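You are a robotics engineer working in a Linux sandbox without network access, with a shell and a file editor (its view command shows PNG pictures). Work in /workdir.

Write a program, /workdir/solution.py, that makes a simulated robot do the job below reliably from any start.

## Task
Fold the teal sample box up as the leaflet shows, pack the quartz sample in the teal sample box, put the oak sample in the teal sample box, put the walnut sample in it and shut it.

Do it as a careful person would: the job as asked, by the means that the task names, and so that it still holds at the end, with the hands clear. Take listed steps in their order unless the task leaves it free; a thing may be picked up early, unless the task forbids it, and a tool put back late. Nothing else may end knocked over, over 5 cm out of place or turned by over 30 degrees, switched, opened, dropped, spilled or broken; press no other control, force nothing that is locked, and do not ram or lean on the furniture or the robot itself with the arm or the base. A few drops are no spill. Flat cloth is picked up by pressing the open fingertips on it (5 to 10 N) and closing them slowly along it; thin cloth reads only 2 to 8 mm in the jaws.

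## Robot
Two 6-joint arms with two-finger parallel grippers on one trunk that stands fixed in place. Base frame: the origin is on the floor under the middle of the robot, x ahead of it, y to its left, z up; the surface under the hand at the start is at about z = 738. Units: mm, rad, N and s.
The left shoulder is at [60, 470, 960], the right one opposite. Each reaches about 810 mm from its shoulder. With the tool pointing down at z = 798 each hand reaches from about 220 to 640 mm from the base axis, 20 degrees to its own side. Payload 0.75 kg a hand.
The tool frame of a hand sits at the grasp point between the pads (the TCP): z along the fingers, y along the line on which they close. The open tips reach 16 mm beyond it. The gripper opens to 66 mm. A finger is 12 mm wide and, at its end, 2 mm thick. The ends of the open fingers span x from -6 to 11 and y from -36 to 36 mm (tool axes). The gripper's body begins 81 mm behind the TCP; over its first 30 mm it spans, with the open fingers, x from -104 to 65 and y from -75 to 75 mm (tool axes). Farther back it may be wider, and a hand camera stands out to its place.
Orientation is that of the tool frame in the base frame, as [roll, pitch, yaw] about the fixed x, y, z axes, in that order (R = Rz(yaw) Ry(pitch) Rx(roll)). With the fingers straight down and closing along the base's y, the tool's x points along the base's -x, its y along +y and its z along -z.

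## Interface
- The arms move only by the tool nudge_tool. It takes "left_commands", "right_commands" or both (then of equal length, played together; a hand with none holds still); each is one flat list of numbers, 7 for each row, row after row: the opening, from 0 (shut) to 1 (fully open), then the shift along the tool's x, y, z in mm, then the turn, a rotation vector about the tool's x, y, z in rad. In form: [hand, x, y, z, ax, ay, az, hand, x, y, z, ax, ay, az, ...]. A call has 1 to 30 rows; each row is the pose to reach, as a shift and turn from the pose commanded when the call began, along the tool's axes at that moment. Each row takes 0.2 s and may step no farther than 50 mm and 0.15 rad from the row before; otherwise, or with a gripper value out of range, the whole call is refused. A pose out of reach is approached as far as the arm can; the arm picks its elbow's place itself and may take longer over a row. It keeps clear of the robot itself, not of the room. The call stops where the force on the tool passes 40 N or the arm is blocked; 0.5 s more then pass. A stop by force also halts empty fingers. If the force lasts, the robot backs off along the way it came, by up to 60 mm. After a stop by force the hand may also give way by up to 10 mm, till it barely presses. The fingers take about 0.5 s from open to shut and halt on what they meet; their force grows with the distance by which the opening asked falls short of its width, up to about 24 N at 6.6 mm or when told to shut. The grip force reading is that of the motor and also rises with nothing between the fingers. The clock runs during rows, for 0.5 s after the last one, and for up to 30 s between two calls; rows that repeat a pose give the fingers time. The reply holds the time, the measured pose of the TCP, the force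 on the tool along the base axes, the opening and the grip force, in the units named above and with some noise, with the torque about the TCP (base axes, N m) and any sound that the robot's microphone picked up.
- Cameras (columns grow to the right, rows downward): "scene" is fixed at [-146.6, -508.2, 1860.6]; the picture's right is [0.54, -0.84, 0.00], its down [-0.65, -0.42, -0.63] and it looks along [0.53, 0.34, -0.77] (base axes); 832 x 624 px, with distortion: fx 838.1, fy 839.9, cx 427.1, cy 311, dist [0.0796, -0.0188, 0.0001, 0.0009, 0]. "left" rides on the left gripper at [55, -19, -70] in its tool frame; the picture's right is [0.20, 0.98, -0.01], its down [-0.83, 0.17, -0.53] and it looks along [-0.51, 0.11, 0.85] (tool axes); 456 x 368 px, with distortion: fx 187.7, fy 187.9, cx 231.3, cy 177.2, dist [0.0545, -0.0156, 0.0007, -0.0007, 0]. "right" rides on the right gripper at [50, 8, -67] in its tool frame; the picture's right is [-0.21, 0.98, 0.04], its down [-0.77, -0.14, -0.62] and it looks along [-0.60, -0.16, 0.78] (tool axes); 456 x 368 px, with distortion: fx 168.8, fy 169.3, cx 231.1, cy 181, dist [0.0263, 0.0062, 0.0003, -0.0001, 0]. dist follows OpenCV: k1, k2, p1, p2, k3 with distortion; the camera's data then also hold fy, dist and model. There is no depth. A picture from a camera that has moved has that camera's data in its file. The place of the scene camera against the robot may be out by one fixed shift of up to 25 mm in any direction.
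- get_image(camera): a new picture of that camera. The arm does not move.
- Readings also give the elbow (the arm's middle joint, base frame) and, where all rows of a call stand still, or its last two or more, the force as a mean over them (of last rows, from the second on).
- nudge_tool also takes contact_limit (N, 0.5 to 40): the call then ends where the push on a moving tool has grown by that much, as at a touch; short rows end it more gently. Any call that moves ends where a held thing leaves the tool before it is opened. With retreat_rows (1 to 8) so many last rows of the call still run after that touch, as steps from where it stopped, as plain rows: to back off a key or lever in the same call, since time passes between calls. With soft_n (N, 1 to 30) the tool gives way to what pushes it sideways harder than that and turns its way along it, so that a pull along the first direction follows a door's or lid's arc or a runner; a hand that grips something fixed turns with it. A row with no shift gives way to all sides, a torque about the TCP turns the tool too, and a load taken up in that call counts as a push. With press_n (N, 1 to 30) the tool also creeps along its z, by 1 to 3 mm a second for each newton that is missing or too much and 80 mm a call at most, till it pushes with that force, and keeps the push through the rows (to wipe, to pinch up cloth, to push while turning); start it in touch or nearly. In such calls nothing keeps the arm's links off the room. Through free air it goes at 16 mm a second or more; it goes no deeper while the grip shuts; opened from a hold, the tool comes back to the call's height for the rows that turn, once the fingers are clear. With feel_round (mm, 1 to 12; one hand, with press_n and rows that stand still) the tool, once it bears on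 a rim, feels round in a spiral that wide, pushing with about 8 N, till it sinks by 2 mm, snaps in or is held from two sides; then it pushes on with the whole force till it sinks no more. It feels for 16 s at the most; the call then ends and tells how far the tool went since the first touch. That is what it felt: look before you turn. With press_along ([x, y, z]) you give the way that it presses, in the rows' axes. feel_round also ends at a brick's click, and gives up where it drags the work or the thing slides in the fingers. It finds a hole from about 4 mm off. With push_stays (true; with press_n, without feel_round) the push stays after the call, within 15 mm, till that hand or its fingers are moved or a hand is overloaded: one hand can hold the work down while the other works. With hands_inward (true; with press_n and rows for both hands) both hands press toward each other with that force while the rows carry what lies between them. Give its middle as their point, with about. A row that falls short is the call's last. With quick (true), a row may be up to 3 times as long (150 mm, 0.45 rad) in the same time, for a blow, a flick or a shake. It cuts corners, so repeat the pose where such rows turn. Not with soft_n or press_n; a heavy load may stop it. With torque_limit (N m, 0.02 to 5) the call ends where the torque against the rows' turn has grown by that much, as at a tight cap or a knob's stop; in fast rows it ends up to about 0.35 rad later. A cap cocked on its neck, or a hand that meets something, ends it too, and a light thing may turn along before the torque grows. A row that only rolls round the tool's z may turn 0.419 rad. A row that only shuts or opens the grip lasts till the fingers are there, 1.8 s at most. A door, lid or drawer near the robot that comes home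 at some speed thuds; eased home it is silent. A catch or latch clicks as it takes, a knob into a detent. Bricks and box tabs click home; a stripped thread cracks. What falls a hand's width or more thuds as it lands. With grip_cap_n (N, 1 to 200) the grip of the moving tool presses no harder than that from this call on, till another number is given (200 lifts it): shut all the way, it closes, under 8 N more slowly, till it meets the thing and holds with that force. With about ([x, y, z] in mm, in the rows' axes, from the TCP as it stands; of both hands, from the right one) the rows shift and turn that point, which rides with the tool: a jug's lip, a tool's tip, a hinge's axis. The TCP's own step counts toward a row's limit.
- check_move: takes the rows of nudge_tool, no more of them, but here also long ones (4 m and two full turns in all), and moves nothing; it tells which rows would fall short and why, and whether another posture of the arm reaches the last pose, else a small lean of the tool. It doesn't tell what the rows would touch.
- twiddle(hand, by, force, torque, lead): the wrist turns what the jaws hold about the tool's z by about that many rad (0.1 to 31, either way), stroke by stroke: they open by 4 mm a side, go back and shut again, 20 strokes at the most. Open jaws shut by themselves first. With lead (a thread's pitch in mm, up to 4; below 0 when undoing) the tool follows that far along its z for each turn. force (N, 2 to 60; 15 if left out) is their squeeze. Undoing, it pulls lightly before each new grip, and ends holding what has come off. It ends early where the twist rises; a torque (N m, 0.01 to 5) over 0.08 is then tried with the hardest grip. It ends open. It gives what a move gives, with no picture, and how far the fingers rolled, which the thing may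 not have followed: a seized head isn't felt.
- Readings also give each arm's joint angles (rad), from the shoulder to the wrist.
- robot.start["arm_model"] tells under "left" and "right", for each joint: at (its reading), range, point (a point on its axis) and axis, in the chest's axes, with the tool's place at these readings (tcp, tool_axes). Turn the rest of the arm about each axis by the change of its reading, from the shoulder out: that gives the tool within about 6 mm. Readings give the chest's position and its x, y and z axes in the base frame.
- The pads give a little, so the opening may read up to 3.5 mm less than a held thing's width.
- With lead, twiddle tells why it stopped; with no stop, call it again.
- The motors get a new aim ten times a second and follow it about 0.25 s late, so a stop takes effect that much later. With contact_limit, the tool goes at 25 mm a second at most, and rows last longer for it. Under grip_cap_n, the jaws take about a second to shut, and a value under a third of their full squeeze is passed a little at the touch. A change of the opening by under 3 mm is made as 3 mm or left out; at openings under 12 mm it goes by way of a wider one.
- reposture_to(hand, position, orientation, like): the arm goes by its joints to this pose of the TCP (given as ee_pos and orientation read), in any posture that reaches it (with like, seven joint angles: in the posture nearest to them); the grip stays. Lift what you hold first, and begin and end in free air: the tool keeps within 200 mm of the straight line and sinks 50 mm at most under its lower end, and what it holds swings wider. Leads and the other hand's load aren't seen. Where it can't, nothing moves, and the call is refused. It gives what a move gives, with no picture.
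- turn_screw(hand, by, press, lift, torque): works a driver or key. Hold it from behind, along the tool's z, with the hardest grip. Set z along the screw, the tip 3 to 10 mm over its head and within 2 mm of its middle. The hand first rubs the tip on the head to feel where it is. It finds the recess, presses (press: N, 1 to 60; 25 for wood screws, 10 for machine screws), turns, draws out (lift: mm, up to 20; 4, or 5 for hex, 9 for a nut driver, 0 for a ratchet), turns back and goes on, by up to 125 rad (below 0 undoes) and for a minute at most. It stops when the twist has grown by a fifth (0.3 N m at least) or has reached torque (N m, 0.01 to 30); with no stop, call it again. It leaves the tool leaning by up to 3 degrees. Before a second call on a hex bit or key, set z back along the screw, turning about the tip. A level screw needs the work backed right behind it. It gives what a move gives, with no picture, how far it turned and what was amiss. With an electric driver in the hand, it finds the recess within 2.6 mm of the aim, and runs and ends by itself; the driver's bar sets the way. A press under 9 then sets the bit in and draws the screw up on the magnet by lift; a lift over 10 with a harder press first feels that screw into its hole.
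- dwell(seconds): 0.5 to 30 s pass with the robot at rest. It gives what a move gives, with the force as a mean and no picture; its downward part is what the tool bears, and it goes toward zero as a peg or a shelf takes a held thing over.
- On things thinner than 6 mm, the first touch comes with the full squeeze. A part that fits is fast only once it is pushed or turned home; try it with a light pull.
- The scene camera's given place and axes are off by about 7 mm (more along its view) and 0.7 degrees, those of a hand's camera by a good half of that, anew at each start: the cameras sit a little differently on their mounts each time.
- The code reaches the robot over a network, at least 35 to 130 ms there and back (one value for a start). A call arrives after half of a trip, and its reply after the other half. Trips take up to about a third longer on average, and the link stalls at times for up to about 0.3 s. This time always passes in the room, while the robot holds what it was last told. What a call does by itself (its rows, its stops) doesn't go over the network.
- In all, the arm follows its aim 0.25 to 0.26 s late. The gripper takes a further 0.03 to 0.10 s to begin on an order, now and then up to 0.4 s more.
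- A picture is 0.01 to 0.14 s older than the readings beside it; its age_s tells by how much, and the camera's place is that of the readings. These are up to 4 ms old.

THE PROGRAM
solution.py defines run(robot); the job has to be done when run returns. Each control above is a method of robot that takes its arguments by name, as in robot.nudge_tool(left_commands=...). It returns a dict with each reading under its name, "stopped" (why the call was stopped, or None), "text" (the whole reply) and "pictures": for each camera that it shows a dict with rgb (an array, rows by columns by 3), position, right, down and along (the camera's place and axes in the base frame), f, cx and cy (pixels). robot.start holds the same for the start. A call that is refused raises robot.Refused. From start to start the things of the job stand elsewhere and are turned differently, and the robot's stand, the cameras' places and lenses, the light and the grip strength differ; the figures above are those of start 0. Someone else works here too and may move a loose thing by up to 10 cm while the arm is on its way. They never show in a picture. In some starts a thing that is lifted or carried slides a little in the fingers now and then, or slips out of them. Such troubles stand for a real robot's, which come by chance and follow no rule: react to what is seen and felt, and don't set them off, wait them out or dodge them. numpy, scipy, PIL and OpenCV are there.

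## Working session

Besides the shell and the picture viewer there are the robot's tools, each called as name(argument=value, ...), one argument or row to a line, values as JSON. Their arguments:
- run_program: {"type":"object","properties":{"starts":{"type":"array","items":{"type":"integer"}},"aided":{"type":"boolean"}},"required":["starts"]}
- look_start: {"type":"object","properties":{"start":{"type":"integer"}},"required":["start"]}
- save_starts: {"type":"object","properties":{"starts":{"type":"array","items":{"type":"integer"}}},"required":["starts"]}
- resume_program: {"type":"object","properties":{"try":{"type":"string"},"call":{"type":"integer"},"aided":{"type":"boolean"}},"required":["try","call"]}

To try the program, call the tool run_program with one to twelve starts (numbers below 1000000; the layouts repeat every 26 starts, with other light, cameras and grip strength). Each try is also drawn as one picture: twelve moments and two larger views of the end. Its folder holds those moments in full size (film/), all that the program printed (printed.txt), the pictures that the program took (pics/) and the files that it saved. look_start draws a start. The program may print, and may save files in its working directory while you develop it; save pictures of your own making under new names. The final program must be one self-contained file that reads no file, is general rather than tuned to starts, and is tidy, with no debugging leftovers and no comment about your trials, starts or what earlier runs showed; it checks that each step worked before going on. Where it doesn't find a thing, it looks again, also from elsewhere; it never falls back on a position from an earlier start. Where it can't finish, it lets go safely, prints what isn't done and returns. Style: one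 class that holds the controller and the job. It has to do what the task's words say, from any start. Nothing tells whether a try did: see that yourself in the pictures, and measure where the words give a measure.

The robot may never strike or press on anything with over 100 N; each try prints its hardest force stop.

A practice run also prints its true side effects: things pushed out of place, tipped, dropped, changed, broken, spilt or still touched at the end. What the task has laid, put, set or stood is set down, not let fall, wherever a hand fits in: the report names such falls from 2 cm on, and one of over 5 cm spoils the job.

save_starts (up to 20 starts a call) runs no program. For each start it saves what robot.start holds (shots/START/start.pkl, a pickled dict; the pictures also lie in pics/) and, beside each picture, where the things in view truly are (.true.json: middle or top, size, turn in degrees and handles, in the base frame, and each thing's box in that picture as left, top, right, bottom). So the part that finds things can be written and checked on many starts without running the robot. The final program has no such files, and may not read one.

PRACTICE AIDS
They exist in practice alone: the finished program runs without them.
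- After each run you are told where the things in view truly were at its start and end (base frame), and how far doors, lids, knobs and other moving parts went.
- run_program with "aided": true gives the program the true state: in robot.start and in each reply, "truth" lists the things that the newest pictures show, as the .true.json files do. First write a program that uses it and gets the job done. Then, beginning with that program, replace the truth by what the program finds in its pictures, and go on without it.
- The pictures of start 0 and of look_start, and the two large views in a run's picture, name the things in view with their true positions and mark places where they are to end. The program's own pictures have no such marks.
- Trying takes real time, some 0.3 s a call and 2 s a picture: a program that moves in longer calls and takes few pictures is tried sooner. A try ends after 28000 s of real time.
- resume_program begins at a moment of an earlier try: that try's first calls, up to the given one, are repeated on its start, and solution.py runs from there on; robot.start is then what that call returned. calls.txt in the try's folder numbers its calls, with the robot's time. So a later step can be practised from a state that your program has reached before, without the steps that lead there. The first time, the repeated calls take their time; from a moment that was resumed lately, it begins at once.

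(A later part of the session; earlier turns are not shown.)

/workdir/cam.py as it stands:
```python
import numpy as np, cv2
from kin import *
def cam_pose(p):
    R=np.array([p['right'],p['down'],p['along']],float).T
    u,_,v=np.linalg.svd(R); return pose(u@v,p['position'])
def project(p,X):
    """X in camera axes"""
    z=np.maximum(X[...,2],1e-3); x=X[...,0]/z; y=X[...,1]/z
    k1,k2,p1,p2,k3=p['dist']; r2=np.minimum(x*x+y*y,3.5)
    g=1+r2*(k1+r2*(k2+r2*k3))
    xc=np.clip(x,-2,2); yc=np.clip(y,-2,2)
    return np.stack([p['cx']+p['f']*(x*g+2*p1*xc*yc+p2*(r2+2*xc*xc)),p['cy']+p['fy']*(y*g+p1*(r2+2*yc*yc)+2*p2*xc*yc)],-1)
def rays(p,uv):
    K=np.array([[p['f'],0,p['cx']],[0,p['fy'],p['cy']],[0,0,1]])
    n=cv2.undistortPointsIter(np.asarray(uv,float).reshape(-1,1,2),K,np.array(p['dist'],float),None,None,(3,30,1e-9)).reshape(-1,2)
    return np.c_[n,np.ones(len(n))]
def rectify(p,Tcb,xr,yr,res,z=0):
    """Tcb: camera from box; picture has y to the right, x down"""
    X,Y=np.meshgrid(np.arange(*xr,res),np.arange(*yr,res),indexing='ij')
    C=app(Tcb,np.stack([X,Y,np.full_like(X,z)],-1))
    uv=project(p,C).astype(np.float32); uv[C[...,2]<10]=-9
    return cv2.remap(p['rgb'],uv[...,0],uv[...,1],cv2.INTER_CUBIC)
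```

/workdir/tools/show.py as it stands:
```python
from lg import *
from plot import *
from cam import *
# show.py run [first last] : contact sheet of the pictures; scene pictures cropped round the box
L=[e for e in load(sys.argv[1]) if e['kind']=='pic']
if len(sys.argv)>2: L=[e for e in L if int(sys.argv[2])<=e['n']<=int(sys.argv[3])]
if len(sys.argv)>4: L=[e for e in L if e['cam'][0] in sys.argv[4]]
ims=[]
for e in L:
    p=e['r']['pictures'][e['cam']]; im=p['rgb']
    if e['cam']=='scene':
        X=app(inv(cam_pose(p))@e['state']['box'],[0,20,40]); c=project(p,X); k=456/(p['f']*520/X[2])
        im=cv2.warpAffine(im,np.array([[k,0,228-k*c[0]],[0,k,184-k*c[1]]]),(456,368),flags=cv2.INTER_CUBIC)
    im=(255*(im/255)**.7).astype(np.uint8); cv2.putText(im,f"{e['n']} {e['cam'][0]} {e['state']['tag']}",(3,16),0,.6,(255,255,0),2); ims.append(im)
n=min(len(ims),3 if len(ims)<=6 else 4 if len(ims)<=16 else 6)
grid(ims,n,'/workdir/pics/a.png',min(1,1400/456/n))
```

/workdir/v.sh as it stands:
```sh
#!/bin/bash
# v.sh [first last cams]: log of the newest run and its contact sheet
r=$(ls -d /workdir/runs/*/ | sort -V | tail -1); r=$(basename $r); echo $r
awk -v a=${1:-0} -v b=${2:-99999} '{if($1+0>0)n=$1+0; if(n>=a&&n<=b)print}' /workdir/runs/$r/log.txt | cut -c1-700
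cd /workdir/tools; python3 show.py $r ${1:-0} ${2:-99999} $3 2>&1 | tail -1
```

resume_program(
  try="023_start0",
  call=55,
  aided=true,
)

```text
start 0: the program ran to its end; ended at 124 s after 39 calls; force stops 1, the hardest at 40 N; side effects: sample box is still touched; sample box left back ear is still touched; picture: runs/028_start0/film.png
truly, at the start (base frame, mm): teal sample box middle [460.0, -36.0, 739.0], turned 7.0 degrees; quartz sample middle [502.0, -336.0, 748.0], turned 19.0 degrees; teal sample box inside top [460.0, -34.0, 741.0], turned 7.0 degrees; oak sample middle [687.0, -310.0, 748.0], turned -41.0 degrees; walnut sample middle [656.0, -417.0, 748.0], turned -167.0 degrees; teal sample box left back ear middle [330.0, 72.0, 739.0], turned to 0.0 degrees (shut 90.0, open 0.0); teal sample box back wall middle [446.0, 86.0, 739.0], turned to -0.0 degrees (shut 90.0, open 0.0); teal sample box left side middle [343.0, -49.0, 739.0], turned to 0.0 degrees (shut 90.0, open 0.0); teal sample box left lid wing middle [326.0, 193.0, 739.0], turned to 0.0 degrees (shut 90.0, open 0.0); teal sample box lid middle [433.0, 202.0, 739.0], turned to 0.0 degrees (shut 90.0, open 0.0); teal sample box right back ear middle [562.0, 99.0, 739.0], turned to 0.0 degrees (shut 90.0, open 0.0); teal sample box inner wall middle [480.0, -214.0, 739.0], turned to 0.0 degrees (shut 90.0, open 0.0); teal sample box left front ear middle [357.0, -171.0, 739.0], turned to -0.0 degrees (shut 90.0, open 0.0); teal sample box wall top middle [477.0, -186.0, 739.0], turned to -0.0 degrees (shut 90.0, open 0.0); teal sample box right side middle [576.0, -22.0, 739.0], turned to 0.0 degrees (shut 90.0, open 0.0); teal sample box front wall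 middle [474.0, -157.0, 739.0], turned to -0.0 degrees (shut 90.0, open 0.0)
truly, at the end (base frame, mm): teal sample box middle [422.0, 27.0, 739.0], turned -1.0 degrees; quartz sample middle [502.0, -336.0, 748.0], turned 19.0 degrees; teal sample box inside top [422.0, 29.0, 741.0], turned -1.0 degrees; oak sample middle [687.0, -310.0, 748.0], turned -41.0 degrees; walnut sample middle [656.0, -417.0, 748.0], turned -167.0 degrees; teal sample box left back ear middle [306.0, 149.0, 747.0], turned to 15.2 degrees (shut 90.0, open 0.0); teal sample box front wall middle [420.0, -95.0, 739.0], turned to 0.0 degrees (shut 90.0, open 0.0); teal sample box right side middle [539.0, 26.0, 739.0], turned to 0.1 degrees (shut 90.0, open 0.0); teal sample box back wall middle [423.0, 149.0, 739.0], turned to 0.0 degrees (shut 90.0, open 0.0); teal sample box left side middle [305.0, 28.0, 739.0], turned to 0.0 degrees (shut 90.0, open 0.0); teal sample box left lid wing middle [317.0, 271.0, 739.0], turned to 0.1 degrees (shut 90.0, open 0.0); teal sample box wall top middle [420.0, -124.0, 739.0], turned to 0.2 degrees (shut 90.0, open 0.0); teal sample box right front ear middle [537.0, -97.0, 739.0], turned to 0.0 degrees (shut 90.0, open 0.0); teal sample box left front ear middle [303.0, -94.0, 739.0], turned to 0.0 degrees (shut 90.0, open 0.0); teal sample box inner wall middle [420.0, -153.0, 740.0], turned to -0.0 degrees (shut 90.0, open 0.0); teal sample box lid middle [424.0, 266.0, 739.0], turned to -0.0 degrees (shut 90.0, open 0.0)
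truly, parts that move: teal sample box left back ear turns from 90 (shut) to 0 (open) degrees: 0 at the start, 0 to 30.4 on the way, 15.2 at the end; teal sample box back wall turns from 90 (shut) to 0 (open) degrees: -0 at the start, -0 to -0 on the way, 0 at the end; teal sample box left side turns from 90 (shut) to 0 (open) degrees: 0 at the start, 0 to 0 on the way, 0 at the end; teal sample box left lid wing turns from 90 (shut) to 0 (open) degrees: 0 at the start, 0 to 0.1 on the way, 0.1 at the end; teal sample box lid turns from 90 (shut) to 0 (open) degrees: 0 at the start, 0 to 0 on the way, -0 at the end; teal sample box right back ear turns from 90 (shut) to 0 (open) degrees: 0 at the start, 0 to 77.2 on the way, 37.6 at the end; teal sample box inner wall turns from 90 (shut) to 0 (open) degrees: 0 at the start, 0 to 0 on the way, -0 at the end; teal sample box left front ear turns from 90 (shut) to 0 (open) degrees: -0 at the start, -0 to -0 on the way, 0 at the end
```

```bash
cd /workdir && ./v.sh
```

```text
028_start0
restored [-0.1 -0.2 -0.1] [-0.2 -0.1 -0.1]
57  L(113 129 70.5|1 -1 0|w66 F7) R(0 -20 59.0|0 -0 -1|w0 F3)
58  R(1 -19 14.5|1 1 -2|w0 F9)
59  R(2 -17 6.5|2 3 2|w0 F3)
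60  R(1 -18 5.4|1 2 1|w0 F20)
61  L(111 127 20.6|-1 -1 -1|w66 F3) R(2 -17 5.4|1 2 1|w0 F22)
62  L(115 124 11.3|3 3 3|w66 F15)
63  L(115 118 11.5|3 -2 2|w66 F18)
64  L(115 115 26.5|3 -3 4|w66 F11) Rbe=14
65  L(94 86 34.4|-18 -28 1|w66 F5) Rbe=3
66  L(96 88 40.9|-16 -21 -3|w66 F5)
67  L(114 120 53.2|2 2 3|w66 F14)
70  L(125 150 40.8|-1 2 -2|w66 F3)
71  L(131 98 28.8|5 6 0|w66 F9) Rbe=18
72  L(133 85 28.5|7 9 0|w66 F11) Rbe=24
73  L(130 80 30.2|4 5 -7|w66 F11) Rbe=27 Rs=3
74  L(126 81 35.8|3 7 -10|w66 F18) Rbe=33 Rs=8
75  L(118 80 47.7|4 6 -7|w66 F14) Rbe=73 Rs=3
78  L(127 147 35.5|1 0 0|w66 F11) Rbe=38 Rs=0
79  L(126 147 97.4|-0 -0 0|w66 F12)
80  L(124 147 149.5|-2 -1 2|w66 F6) R(2 -17 5.2|-0 1 1|w0 F23)
81  L(-112 131 88.7|0 1 -1|w66 F7)
83  L(-112 127 19.4|-0 -0 -2|w66 F3)
84  L(-112 126 10.6|0 5 2|w66 F30)
85  L(-110 123 10.9|2 3 2|w66 F27)
86  L(-110 123 17.9|2 4 -4|w66 F9) Lbe=6
87  L(-110 120 29.8|2 5 -4|w66 F14) Lbe=18
88  L(-111 115 40.9|1 6 -3|w66 F14) Lbe=30
89  L(-114 118 49.3|-2 0 -1|w66 F8) Lbe=11
92  L(-127 148 41.5|-1 1 -1|w66 F3)
93  L(-123 111 27.5|0 0 0|w66 F3) Lbe=15 !stopped in row 7 (left hand): the force on the tool passed its limit at 40 N (the readings are from after the stop); the commanded pose is now the measured one
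9999 EXC Halt('stopped in row 7 (left hand): the force on the tool passed its limit at 40 N (the readings are from after the stop); the commanded pose is now the measured one') [('run', 14), ('path', 117), ('play', 102)]
```

```bash
cd /workdir && ls && wc -l *.py && cat motion.py
```

```text
__pycache__
cam.py
dev.py
dev0.py
job.py
kin.py
motion.py
pics
runs
shots
sight.py
solution.py
start0
tools
v.sh
va.sh
   22 cam.py
   67 dev.py
   25 dev0.py
   63 job.py
   47 kin.py
  140 motion.py
  125 sight.py
   27 solution.py
  516 total
import re
from cam import *
HANDS=('left','right')
TIP=pose(None,[4.0,0.0,16.0])
FRICTION=np.array([2.4,2.3,7.0,2.0,3.2,2.5])*1e-3
DRAG=np.array([0,1.64,0,0,1.,0])*1e-3
SAG=np.array([0,2.4,2.2,8.5,4.3,0])*1e-3
def gravity(h,q):
    T,P,A=chain(h,q); M=[(1,.79,P[1]+.7*(P[2]-P[1])),(2,.74,P[2]+.62*(P[3]-P[2])),(5,.85,app(T,[-4,0,-105]))]
    return sum(m*9.81e-3*(np.cross(c-P,[0,0,-1])*A).sum(1)*(np.arange(6)<=k) for k,m,c in M)
STIFF=np.array([85.,300.,220.,78.,37.,10.])
SOFTLO=QLO+[.05,.05,.5,.1,.05,.06]; SOFTHI=QHI-[.05,.06,.05,.1,.05,.06]
BODY=[[0,y,-102,29] for y in (-54,-20,20,54)]+[[-75,0,-115,36],[0,0,-150,38],[0,0,-200,40]]
FINGER=[[12,13,-60,15.9],[-12,13,-60,15.9],[0,10,-35,15.9],[1,7,-15,11],[2,3,3,6]]
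OTHER={'left':'right','right':'left'}
class Halt(Exception): pass
def heading(az,tilt):
    a,t=np.radians([az,tilt]); return np.array([np.sin(t)*np.cos(a),np.sin(t)*np.sin(a),-np.cos(t)])
def orient(az,tilt,yaz):
    """fingers tilted from straight down toward az; their closing line points (seen before tilting) to yaz"""
    a=np.radians(az)
    return rotmat(np.radians(tilt)*np.array([np.sin(a),-np.cos(a),0]))@rz(np.radians(yaz-90))@ry(np.pi)
class Motion:
    def __init__(s,robot):
        s.robot=robot; s.last=robot.start
        s.jaw={h:min(66.,s.last[h+'_gripper_width']) for h in HANDS}
        s.off={h:np.zeros(6) for h in HANDS}; s.shift={h:np.zeros(3) for h in HANDS}
        s.want={h:s.joints(h) for h in HANDS}
        s.cmd={h:fk(h,q-.77*SAG*gravity(h,q)) for h,q in s.want.items()}
        s.lean={h:np.zeros(6) for h in HANDS}
        s.bias={h:np.zeros(6) for h in HANDS}
        s.box=np.eye(4); s.floor=750.
        s.mount={h:inv(read_pose(s.last,h))@cam_pose(s.last['pictures'][h]) for h in HANDS if h in s.last['pictures']}
        s.force={h:np.zeros(3) for h in HANDS}; s.pushing=dict(s.force)
    def joints(s,h):
        q=read_q(s.last,h); J=jac(h,q)[:3]
        return q+J.T@np.linalg.solve(J@J.T+np.eye(3)*100**2,np.array(s.last[h+'_ee_pos'])-fk(h,q)[:3,3])
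    def arm(s,h,q):
        T,P,A=chain(h,q+s.off[h]); T[:3,3]+=s.shift[h]
        return T,P+s.shift[h],A
    def tip(s,h,q=None): return s.arm(h,s.joints(h) if q is None else q)[0]@TIP
    def goal(s,h): return s.tip(h,s.want[h])
    def balls(s,h,q,jaw=None):
        """spheres that wrap the hand and forearm: centres, radii, last joint that moves them"""
        T,P,A=s.arm(h,q); w=(s.jaw[h] if jaw is None else jaw)/2
        L=np.array([*BODY,[*s.mount[h][:3,3]-[0,0,8],17]]+[[x,k*(w+y),z,r] for k in (1,-1) for x,y,z,r in FINGER])
        C=np.vstack([app(T,L[:,:3]),[P[3]+u*(P[2]-P[3]) for u in (.15,.3,.5)]])
        return C,np.r_[L[:,3],[34]*3],np.r_[[5]*len(L),[2]*3]
    def gaps(s,h,C,r,other):
        """clearances and the directions in which they grow"""
        d=np.c_[np.maximum(C[:,0]-185,0),0*r,np.maximum(C[:,2]-833,0)]+[1e-3,0,1e-3]; n=np.linalg.norm(d,axis=1)
        G=[(n-r-10,d/n[:,None]),(np.where(r>16,C[:,2]-r-s.floor,99),np.tile([0,0,1.],(len(r),1)))]
        if other is not None:
            D=C[:,None]-other[0]; n=np.linalg.norm(D,axis=2); g=n-r[:,None]-other[1]-10; k=g.argmin(1); i=np.arange(len(r))
            G.append((g[i,k],D[i,k]/n[i,k,None]))
        return G
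    def solve(s,h,T,near,other=None,stay=3.,jaw=None,firm=(25,25,25)):
        q=near.copy(); firm=np.array(firm,float)
        for it in range(40):
            F,P,A=s.arm(h,q); F=F@TIP
            J=[np.cross(A,F[:3,3]-P).T*3,firm[:,None]*(F[:3,:3].T@A.T),stay*np.eye(6)]
            e=[3*(T[:3,3]-F[:3,3]),firm*rotvec(F[:3,:3].T@T[:3,:3]),stay*(near-q)]
            over=np.clip(q,SOFTLO,SOFTHI)-q; J.append(np.diag(600.*(over!=0))); e.append(600*over)
            C,r,j=s.balls(h,q,jaw); worst=0
            for g,n in s.gaps(h,C,r,other):
                for i in np.where(g<0)[0]:
                    J.append(1.5*(np.cross(A,C[i]-P)@n[i]*(np.arange(6)<=j[i]))[None]); e.append([-1.5*g[i]]); worst=max(worst,-g[i])
            J=np.vstack(J); d=np.linalg.solve(J.T@J+np.eye(6)*(20+it*it*2),J.T@np.concatenate(e))
            q=q+d*min(1,.25/(abs(d).max()+1e-12))
            if abs(d).max()<2e-4: break
        miss=max(np.linalg.norm(e[0])/3,worst/3,abs(over).max()*100)
        return q,miss,np.linalg.norm(e[1])/25
    def best(s,h,T,other=None):
        out=[]
        for b in (1,-1):
            q=ik(h,T@inv(TIP))[0]
            if b<0: q[3:]=(q[3]%(2*np.pi))-np.pi,-q[4],(q[5]%(2*np.pi))-np.pi
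            q,miss,turn=s.solve(h,T,np.clip(q-s.off[h],SOFTLO,SOFTHI),other,stay=.3)
            out.append((miss+3*turn+.15*abs(q[3])+.03*abs(q[5]),miss,q))
        _,miss,q=min(out,key=lambda o:o[0])
        if miss>2: raise Halt(f'{h} cannot reach {T[:3,3].round()} {q.round(2)} {miss:.1f}')
        return q
    def play(s,Q,jaws=None,**kw):
        n=len(next(iter(Q.values())))
        for i in range(0,n,30):
            args={};rows={}
            for h in Q:
                I=inv(s.cmd[h]); rows[h]=[]; args[h+'_commands']=[]; lean=s.lean[h]; want=s.want[h]
                for k in range(i,min(n,i+30)):
                    q=Q[h][k]; lean=np.clip(lean+(q-want)/.0015,-1,1); want=q
                    d=s.force[h]-s.pushing[h]; s.pushing[h]=s.pushing[h]+d/min(n-k,np.linalg.norm(d)//7+1)
                    push=jac(h,q+s.off[h],TIP[:3,3])[:3].T@s.pushing[h]*1e-3/STIFF
                    g=gravity(h,q); T=fk(h,np.clip(q+(FRICTION+DRAG*abs(g))*lean-SAG*g-s.bias[h]+push,QLO,QHI)); D=I@T
                    if jaws and h in jaws: s.jaw[h]=jaws[h][k]
                    rows[h].append((T,want,lean)); args[h+'_commands']+=[float(x) for x in (s.jaw[h]/66,*D[:3,3],*rotvec(D[:3,:3]))]
            s.last=s.robot.nudge_tool(**args,**kw)
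            m=re.search(r'(?:stopped in|as the arm can:) row (\d+)',s.last['text'])
            for h in Q: s.cmd[h],s.want[h],s.lean[h]=rows[h][int(m.group(1))-1 if m else -1]
            if s.last['stopped']:
                for h in Q: s.cmd[h]=read_pose(s.last,h); s.want[h]=s.joints(h); s.lean[h]=np.zeros(6)
            s.note('move')
            if m or s.last['stopped']: raise Halt(s.last['stopped'] or [l for l in s.last['text'].split('\n') if 'arm can' in l][0])
    def note(s,*a,**k): pass
    def path(s,speed=60,hold=0,jaw=None,**P):
        """straight lines through tip poses (base frame), lists of equal length"""
        P={h:[s.goal(h)]+(list(v) if isinstance(v,list) else [v]) for h,v in P.items()}
        Q={h:[s.want[h]] for h in P}
        for k in range(1,len(next(iter(P.values())))):
            n=max(int(max(np.linalg.norm(v[k][:3,3]-v[k-1][:3,3])/(speed*.2),np.linalg.norm(rotvec(v[k][:3,:3].T@v[k-1][:3,:3]))/min(.125,speed*.0015)))+1 for v in P.values())
            for i in range(n):
                for h,v in P.items():
                    o=OTHER[h]; q,miss,turn=s.solve(h,blend(v[k-1],v[k],(i+1)/n),Q[h][-1],s.balls(o,Q[o][-1] if o in Q else s.want[o]),stay=8.)
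                    if miss>2: raise Halt(f'{h} cannot reach {v[k][:3,3].round()} {q.round(2)} {miss:.1f}')
                    Q[h].append(q)
        parts=np.max([abs(np.diff(q,axis=0)).max(1) for q in Q.values()],0)//.2+1
        Q={h:[a+(b-a)*(i+1)/n for a,b,n in zip(q,q[1:],parts) for i in range(int(n))]+q[-1:]*hold for h,q in Q.items()}
        s.play(Q,{h:np.r_[np.linspace(s.jaw[h],w,len(Q[h])-hold+1)[1:],[w]*hold] for h,w in (jaw or {}).items()})
    def swing(s,**T):
        """joint-space move"""
        E={}
        for h in T:
            o=OTHER[h]; E[h]=s.best(h,T[h],s.balls(o,E.get(o,s.want[o])) if o in E or o not in T else None)
        n=2
        for h in T:
            F=[fk(h,s.want[h]+u*(E[h]-s.want[h])) for u in np.linspace(0,1,9)]
            n=max(n,int(8*1.57*max(max(np.linalg.norm(a[:3,3]-b[:3,3])/36,np.linalg.norm(rotvec(a[:3,:3].T@b[:3,:3]))/.125) for a,b in zip(F,F[1:])))+2)
        s.play({h:[s.want[h]+(.5-.5*np.cos(np.pi*(i+1)/n))*(E[h]-s.want[h]) for i in range(n)] for h in T})
    def settle(s,*hands,tol=1.0):
        for k in range(4):
            Q={}
            for h in hands:
                if np.linalg.norm(s.tip(h)[:3,3]-s.goal(h)[:3,3])>tol:
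                    q=s.joints(h); Q[h]=[s.want[h]]; e=q-s.want[h]
                    s.bias[h]=np.clip(s.bias[h]+.7*e,-.04,.04); s.want[h]=s.want[h]+np.sign(e)*np.maximum(abs(e)-.001,0)
            if not Q: return
            s.play(Q)
    def grip(s,h,w,rows=3,**kw):
        s.jaw[h]=w; s.play({h:[s.want[h]]*rows},**kw)
        return s.last[h+'_gripper_width']
    def at(s,p,R,y=0): return s.box@pose(R,np.array(p,float)-R[:,1]*y)
```

```bash
cd /workdir && cat job.py dev.py solution.py v.sh va.sh
```

```text
from sight import *
WORK=(415.,30.)
class Job(Sight):
    def reachable(s,h,p,yaz,least=0):
        """pose with the tip at p, tilted away from the shoulder no more than the reach asks"""
        d=p-SHOULDER[h]; r=np.hypot(*d[:2]); az=np.degrees(np.arctan2(d[1],d[0]))
        return pose(orient(az,max(least,np.degrees(np.arcsin(np.clip((r-555)/215,0,.8)))),yaz),p)
    def drag(s,target):
        up=lambda z:pose(None,[0,0,z]); spots={}
        far=lambda h,p:max(np.linalg.norm((app(B,p)-SHOULDER[h])[:2]) for B in (s.box,target))
        for h in HANDS:
            p=np.array([0,-125 if h=='right' else 250,1.5]); p[0]=np.clip(330-app(s.box,p)[0],-50,70)
            if far(h,p)<690: spots[h]=p
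        if len(spots)<2:
            p=np.array([0,65,1.5]); spots={min(HANDS,key=lambda h:far(h,p)):p}
        for h in HANDS: s.jaw[h]=0.
        on=lambda h,u,z=0:up(z)@s.reachable(h,app(blend(s.box,target,u),spots[h]),90+20*SIDE[h])
        s.swing(**{h:on(h,0,70) if h in spots else pose(orient(0,0,90+20*SIDE[h]),[300,-300*SIDE[h],950]) for h in HANDS})
        s.path(speed=100,**{h:on(h,0) for h in spots})
        for h in spots: s.force[h]=np.array([0,0,-8.])
        s.path(**{h:on(h,0) for h in spots}); start={h:s.tip(h)[:3,3]-s.goal(h)[:3,3] for h in spots}
        s.path(speed=80,**{h:[on(h,u) for u in (.25,.5,.75,1)] for h in spots})
        for k in range(2):
            s.path(**{h:pose(None,(on(h,1)[:3,3]+start[h]-s.tip(h)[:3,3])*[1,1,0])@s.goal(h) for h in spots})
        s.path(**{h:on(h,1) for h in spots})
        for h in spots: s.force[h]=np.zeros(3)
        s.path(speed=150,**{h:on(h,1,130) for h in spots})
        for h in HANDS: s.jaw[h]=66.
    def centre_blank(s):
        for k in range(4):
            target=pose(None,[*WORK,s.box[2,3]]); D=inv(target)@s.box
            if k and np.linalg.norm(D[:2,3])<10 and abs(D[1,0])<.035: break
            s.drag(target); views=s.overview(); s.box=s.rough(views)[0]; s.locate(views)
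        return s.survey(views)
    def pin(s,h,p,R,force=20):
        p=np.add(p,[0,0,4.5*abs(R[2,0])+1]); s.path(speed=120,jaw={h:0},**{h:s.at([*p[:2],p[2]+12],R)}); s.path(**{h:s.at(p,R)})
        s.force[h]=np.array([0,0,-force]); s.grip(h,0,3)
    def unpin(s,h,rise=60):
        s.force[h]=np.zeros(3); s.path(speed=150,**{h:pose(None,[0,0,rise])@s.goal(h)})
    def finger(s,p,R,out):
        """hand pose that puts the lowest corner of the open finger on the side 'out' at p (box frame)"""
        return s.at(np.add(p,[0,0,4.5*abs(R[2,0])]),R,32.6*np.sign(R[:,1]@out))
    def push(s,h,F):
        F=s.box[:3,:3]@np.array(F,float); s.force[h]=F; o=OTHER[h]
        if s.force[o][2]: s.force[o]=np.r_[-.5*F[:2],s.force[o][2]]
    def both(s,h,P,**kw):
        o=OTHER[h]; s.path(**kw,**{h:P,o:[s.goal(o)]*len(P)})
    def lift_edge(s,h,hinge,out,length,R,top,push=9):
        """raise a flat panel by pushing a fingertip against its cut edge"""
        hinge=np.array([*hinge,0.]); out=np.array([*out,0.]); up=np.array([0,0,1.])
        way=lambda a:np.cos(np.radians(a))*out+np.sin(np.radians(a))*up
        at=lambda a,r,z=-1:s.finger(hinge+(length+r)*way(a)+z*up,R,out)
        s.path(speed=120,jaw={h:66},**{h:[at(0,7,40),at(0,7,10)]})
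        s.path(speed=25,**{h:[at(0,6,1),at(0,4,-2),at(0,0,-2.5)]})
        s.push(h,-push*out-2*up); s.both(h,[at(0,-1,-2)],hold=2)
        steps=np.linspace(0,top,4)
        for a,b in zip(steps,steps[1:]):
            s.push(h,-push*way((a+b)/2)); s.path(speed=40,**{h:[at((a+b)/2,-1),at(b,-1)]})
        s.push(h,0*up); s.both(h,[at(top,0),at(top,10)])
def lean(x,y,yaz):
    """fingers leaning by x and y degrees toward those axes"""
    a,b=np.tan(np.radians([x,y])); z=unit([a,b,-1]); c=np.array([np.cos(np.radians(yaz)),np.sin(np.radians(yaz)),0]); c=unit(c-z*(c@z))
    return np.c_[np.cross(c,z),c,z]
import pickle,time,os,sys,traceback
from job import *
np.set_printoptions(linewidth=200,suppress=True,precision=1)
SHORT={'left side':'Ls','right side':'Rs','left front ear':'Lfe','right front ear':'Rfe','left back ear':'Lbe','right back ear':'Rbe','front wall':'fw','wall top':'wt','inner wall':'iw','back wall':'bw','lid':'lid','left lid wing':'Lw','right lid wing':'Rw','lid flap':'flap'}
class Dev:
    calls=0; quiet=False; gauge=np.eye(4)
    def settle(s,*a,**k):
        q=s.quiet; s.quiet=True; super().settle(*a,**k); s.quiet=q
    def begin(s):
        s.f=open('log.pkl','wb'); s.txt=open('log.txt','w'); s.tag=''; s.shown={}; s.prev={}
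        pickle.dump(dict(kind='start',r=s.robot.start),s.f)
    def say(s,*a): print(*a,file=s.txt,flush=True)
    def angles(s,r=None):
        return {SHORT[t['name'][16:]]:t['now'] for t in (r or s.last).get('truth',[]) if 'now' in t}
    def true_box(s,r=None):
        th={t['name'][16:]:t for t in (r or s.last).get('truth',[]) if t['name'].startswith('teal')}
        M={'':(0,0),'left side':(-91.5,0),'right side':(91.5,0),'front wall':(0,-96.5),'back wall':(0,96.6)}
        ks=[k for k in M if k in th]
        if len(ks)<2: return None
        A=np.array([[*M[k],0] for k in ks]); B=np.array([th[k].get('pivot',th[k]['centre']) for k in ks]); a=A-A.mean(0); b=B-B.mean(0)
        y=np.arctan2((a[:,0]*b[:,1]-a[:,1]*b[:,0]).sum(),(a[:,:2]*b[:,:2]).sum()); s.tilt=th.get('',{}).get('tilt')
        return s.gauge@pose(rz(y),B.mean(0)-rz(y)@A.mean(0))
    def state(s): return {k:v for k,v in s.__dict__.items() if k not in('quiet','robot','f','txt','last','views','outline')}
    def note(s,kind,r=None,**k):
        s.calls+=1
        pickle.dump(dict(kind=kind,r=r or s.last,last=s.last,state=s.state(),n=s.calls,**k),s.f); s.f.flush()
        if kind!='move': return
        out=f'{s.calls} {s.tag}'
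        for h in HANDS:
            I=inv(s.box); p=(I@s.tip(h))[:3,3]; g=(I@s.goal(h))[:3,3]
            key=np.r_[p,g,s.last[h+'_gripper_width']]
            if h in s.prev and abs(key-s.prev[h]).max()<1: continue
            s.prev[h]=key
            out+=' %s(%.0f %.0f %.1f|%.0f %.0f %.0f|w%.0f F%.0f)'%(h[0].upper(),*p,*(p-g),s.last[h+'_gripper_width'],np.linalg.norm(s.last[h+'_ft_force']))
        A=s.angles(); B=s.true_box()
        if B is not None:
            D=inv(s.box)@B; A.update(bx=D[0,3],by=D[1,3],bz=D[2,3],byaw=np.degrees(np.arctan2(D[1,0],D[0,0])),tilt=s.tilt or 0)
        for n,a in A.items():
            if abs(a-s.shown.get(n,0))>=1.2: out+=f' {n}={a:.0f}'; s.shown[n]=a
        for l in s.last['text'].split('\n'):
            if not l.startswith(('left_','right_','t:','chest','stops so')) and 'allow' not in l: out+=' !'+l[:200]
        if not s.quiet or '!' in out: s.say(out)
    def mark(s):
        pickle.dump(dict(kind='mark',last=s.last,state=s.state(),n=s.calls),s.f); s.f.flush(); s.say(s.calls,'MARK')
    def snap(s,*cams):
        for c in cams or ('scene',):
            r=s.robot.get_image(camera=c); s.note('pic',r,cam=c)
    def restore(s,run,call):
        sys.path.insert(0,'/workdir/tools'); from lg import load
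        import glob
        E=[e for d in glob.glob(f'/workdir/runs/{run}*') for e in load(os.path.basename(d)) if e.get('n')==call or (call is None and 'n' in e)][::-1]
        e=min(E,key=lambda e:sum(abs(np.array(e['last'][k])-s.last[k]).sum() for k in ('left_ee_pos','right_ee_pos'))+.1*abs(e['last']['t']-s.last['t'])); s.__dict__.update(e['state']); s.shown={}; s.prev={}
        s.say('restored',np.array(e['last']['left_ee_pos'])-s.last['left_ee_pos'],np.array(e['last']['right_ee_pos'])-s.last['right_ee_pos'])
class X(Dev,Job):
    def __init__(s,robot):
        super().__init__(robot); s.begin()
    def known(s):
        s.off={'left':np.array([42.6,15,-12,-124.3,1,-6.1])*1e-3,'right':np.array([5.8,2,5,7.2,-34,56.8])*1e-3}
        c,y=pickle.load(open('/workdir/shots/poses.pkl','rb'))[1]; s.box=pose(rz(y),c)
def guarded(job,cls=None):
    def run(robot):
        s=(cls or X)(robot)
        try: job(s)
        except Exception as e:
            s.say('9999 EXC',repr(e)[:300],[(f.name,f.lineno) for f in traceback.extract_tb(e.__traceback__)][1:])
            s.snap('scene')
    return run
import sys; sys.path.insert(0,'/workdir')
from dev import *
@guarded
def run(s):
    s.restore('023',55); at=s.at; s.snap('scene')
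    RR=orient(80,30,150); s.jaw['right']=0; Y=np.array([0,1,0])
    s.swing(right=at([0,-20,60],RR),left=at([112,130,70],lean(0,-20,90)))
    s.pin('right',[0,-20,1.5],RR)
    for k,n in ((1,'Rs'),(-1,'Ls')):
        s.box=s.true_box()
        if k<0: s.swing(left=at([-112,130,90],lean(0,-20,90))); s.snap('left')
        s.lift_edge('left',(k*112,93),(0,1),58.5,lean(0,-20,90),36); s.snap('scene','left'); s.box=s.true_box()
        R=lean(0,-57,90); w=lambda x,y,z:s.finger([k*x,y,z],R,Y)
        s.path(speed=100,left=w(126,165,15)); s.path(left=[w(126,158,1.5),w(126,150,1),w(126,110,1)]); s.path(left=w(126,94,1),speed=30)
        for a in (15,30,50):
            t=np.radians(a); s.path(left=w(91.5+36*np.cos(t),92,36*np.sin(t)))
        s.snap('scene','left')
        s.path(left=[w(126,94,5),w(126,165,8)]); s.path(speed=120,left=w(126,165,70))
        R=lean(-8,-35,0) if k>0 else lean(12,-10,0)
        def f(a,r,y=75):
            t=np.radians(a); return s.finger([k*(91.5+r*np.cos(t)+1.5*np.sin(t)),y,r*np.sin(t)-1.5*np.cos(t)],R,[k,0,0])
        s.box=s.true_box()
        if s.angles()[n]>8:
            s.swing(left=f(45,85)); s.path(speed=120,left=[f(25,66)]);s.path(left=[f(3,60),f(3,58),f(4,38)])
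            for a,b in ((4,45),(45,90),(90,130),(130,155),(155,60)): s.path(left=[f(x,38) for x in np.linspace(a,b,6)])
        s.path(speed=120,left=pose(None,[0,0,50])@s.goal('left'))
    s.snap('scene','left')
#!/bin/bash
# v.sh [first last cams]: log of the newest run and its contact sheet
r=$(ls -d /workdir/runs/*/ | sort -V | tail -1); r=$(basename $r); echo $r
awk -v a=${1:-0} -v b=${2:-99999} '{if($1+0>0)n=$1+0; if(n>=a&&n<=b)print}' /workdir/runs/$r/log.txt | cut -c1-700
cd /workdir/tools; python3 show.py $r ${1:-0} ${2:-99999} $3 2>&1 | tail -1
#!/bin/bash
# va.sh [n]: last n log lines of every start of the newest run
r=$(ls /workdir/runs | sort -V | tail -1); for d in $(ls -d /workdir/runs/${r%%_*}_* | sort -V); do echo "== $(basename $d)"; tail -n ${1:-5} $d/log.txt | cut -c1-400; done
```

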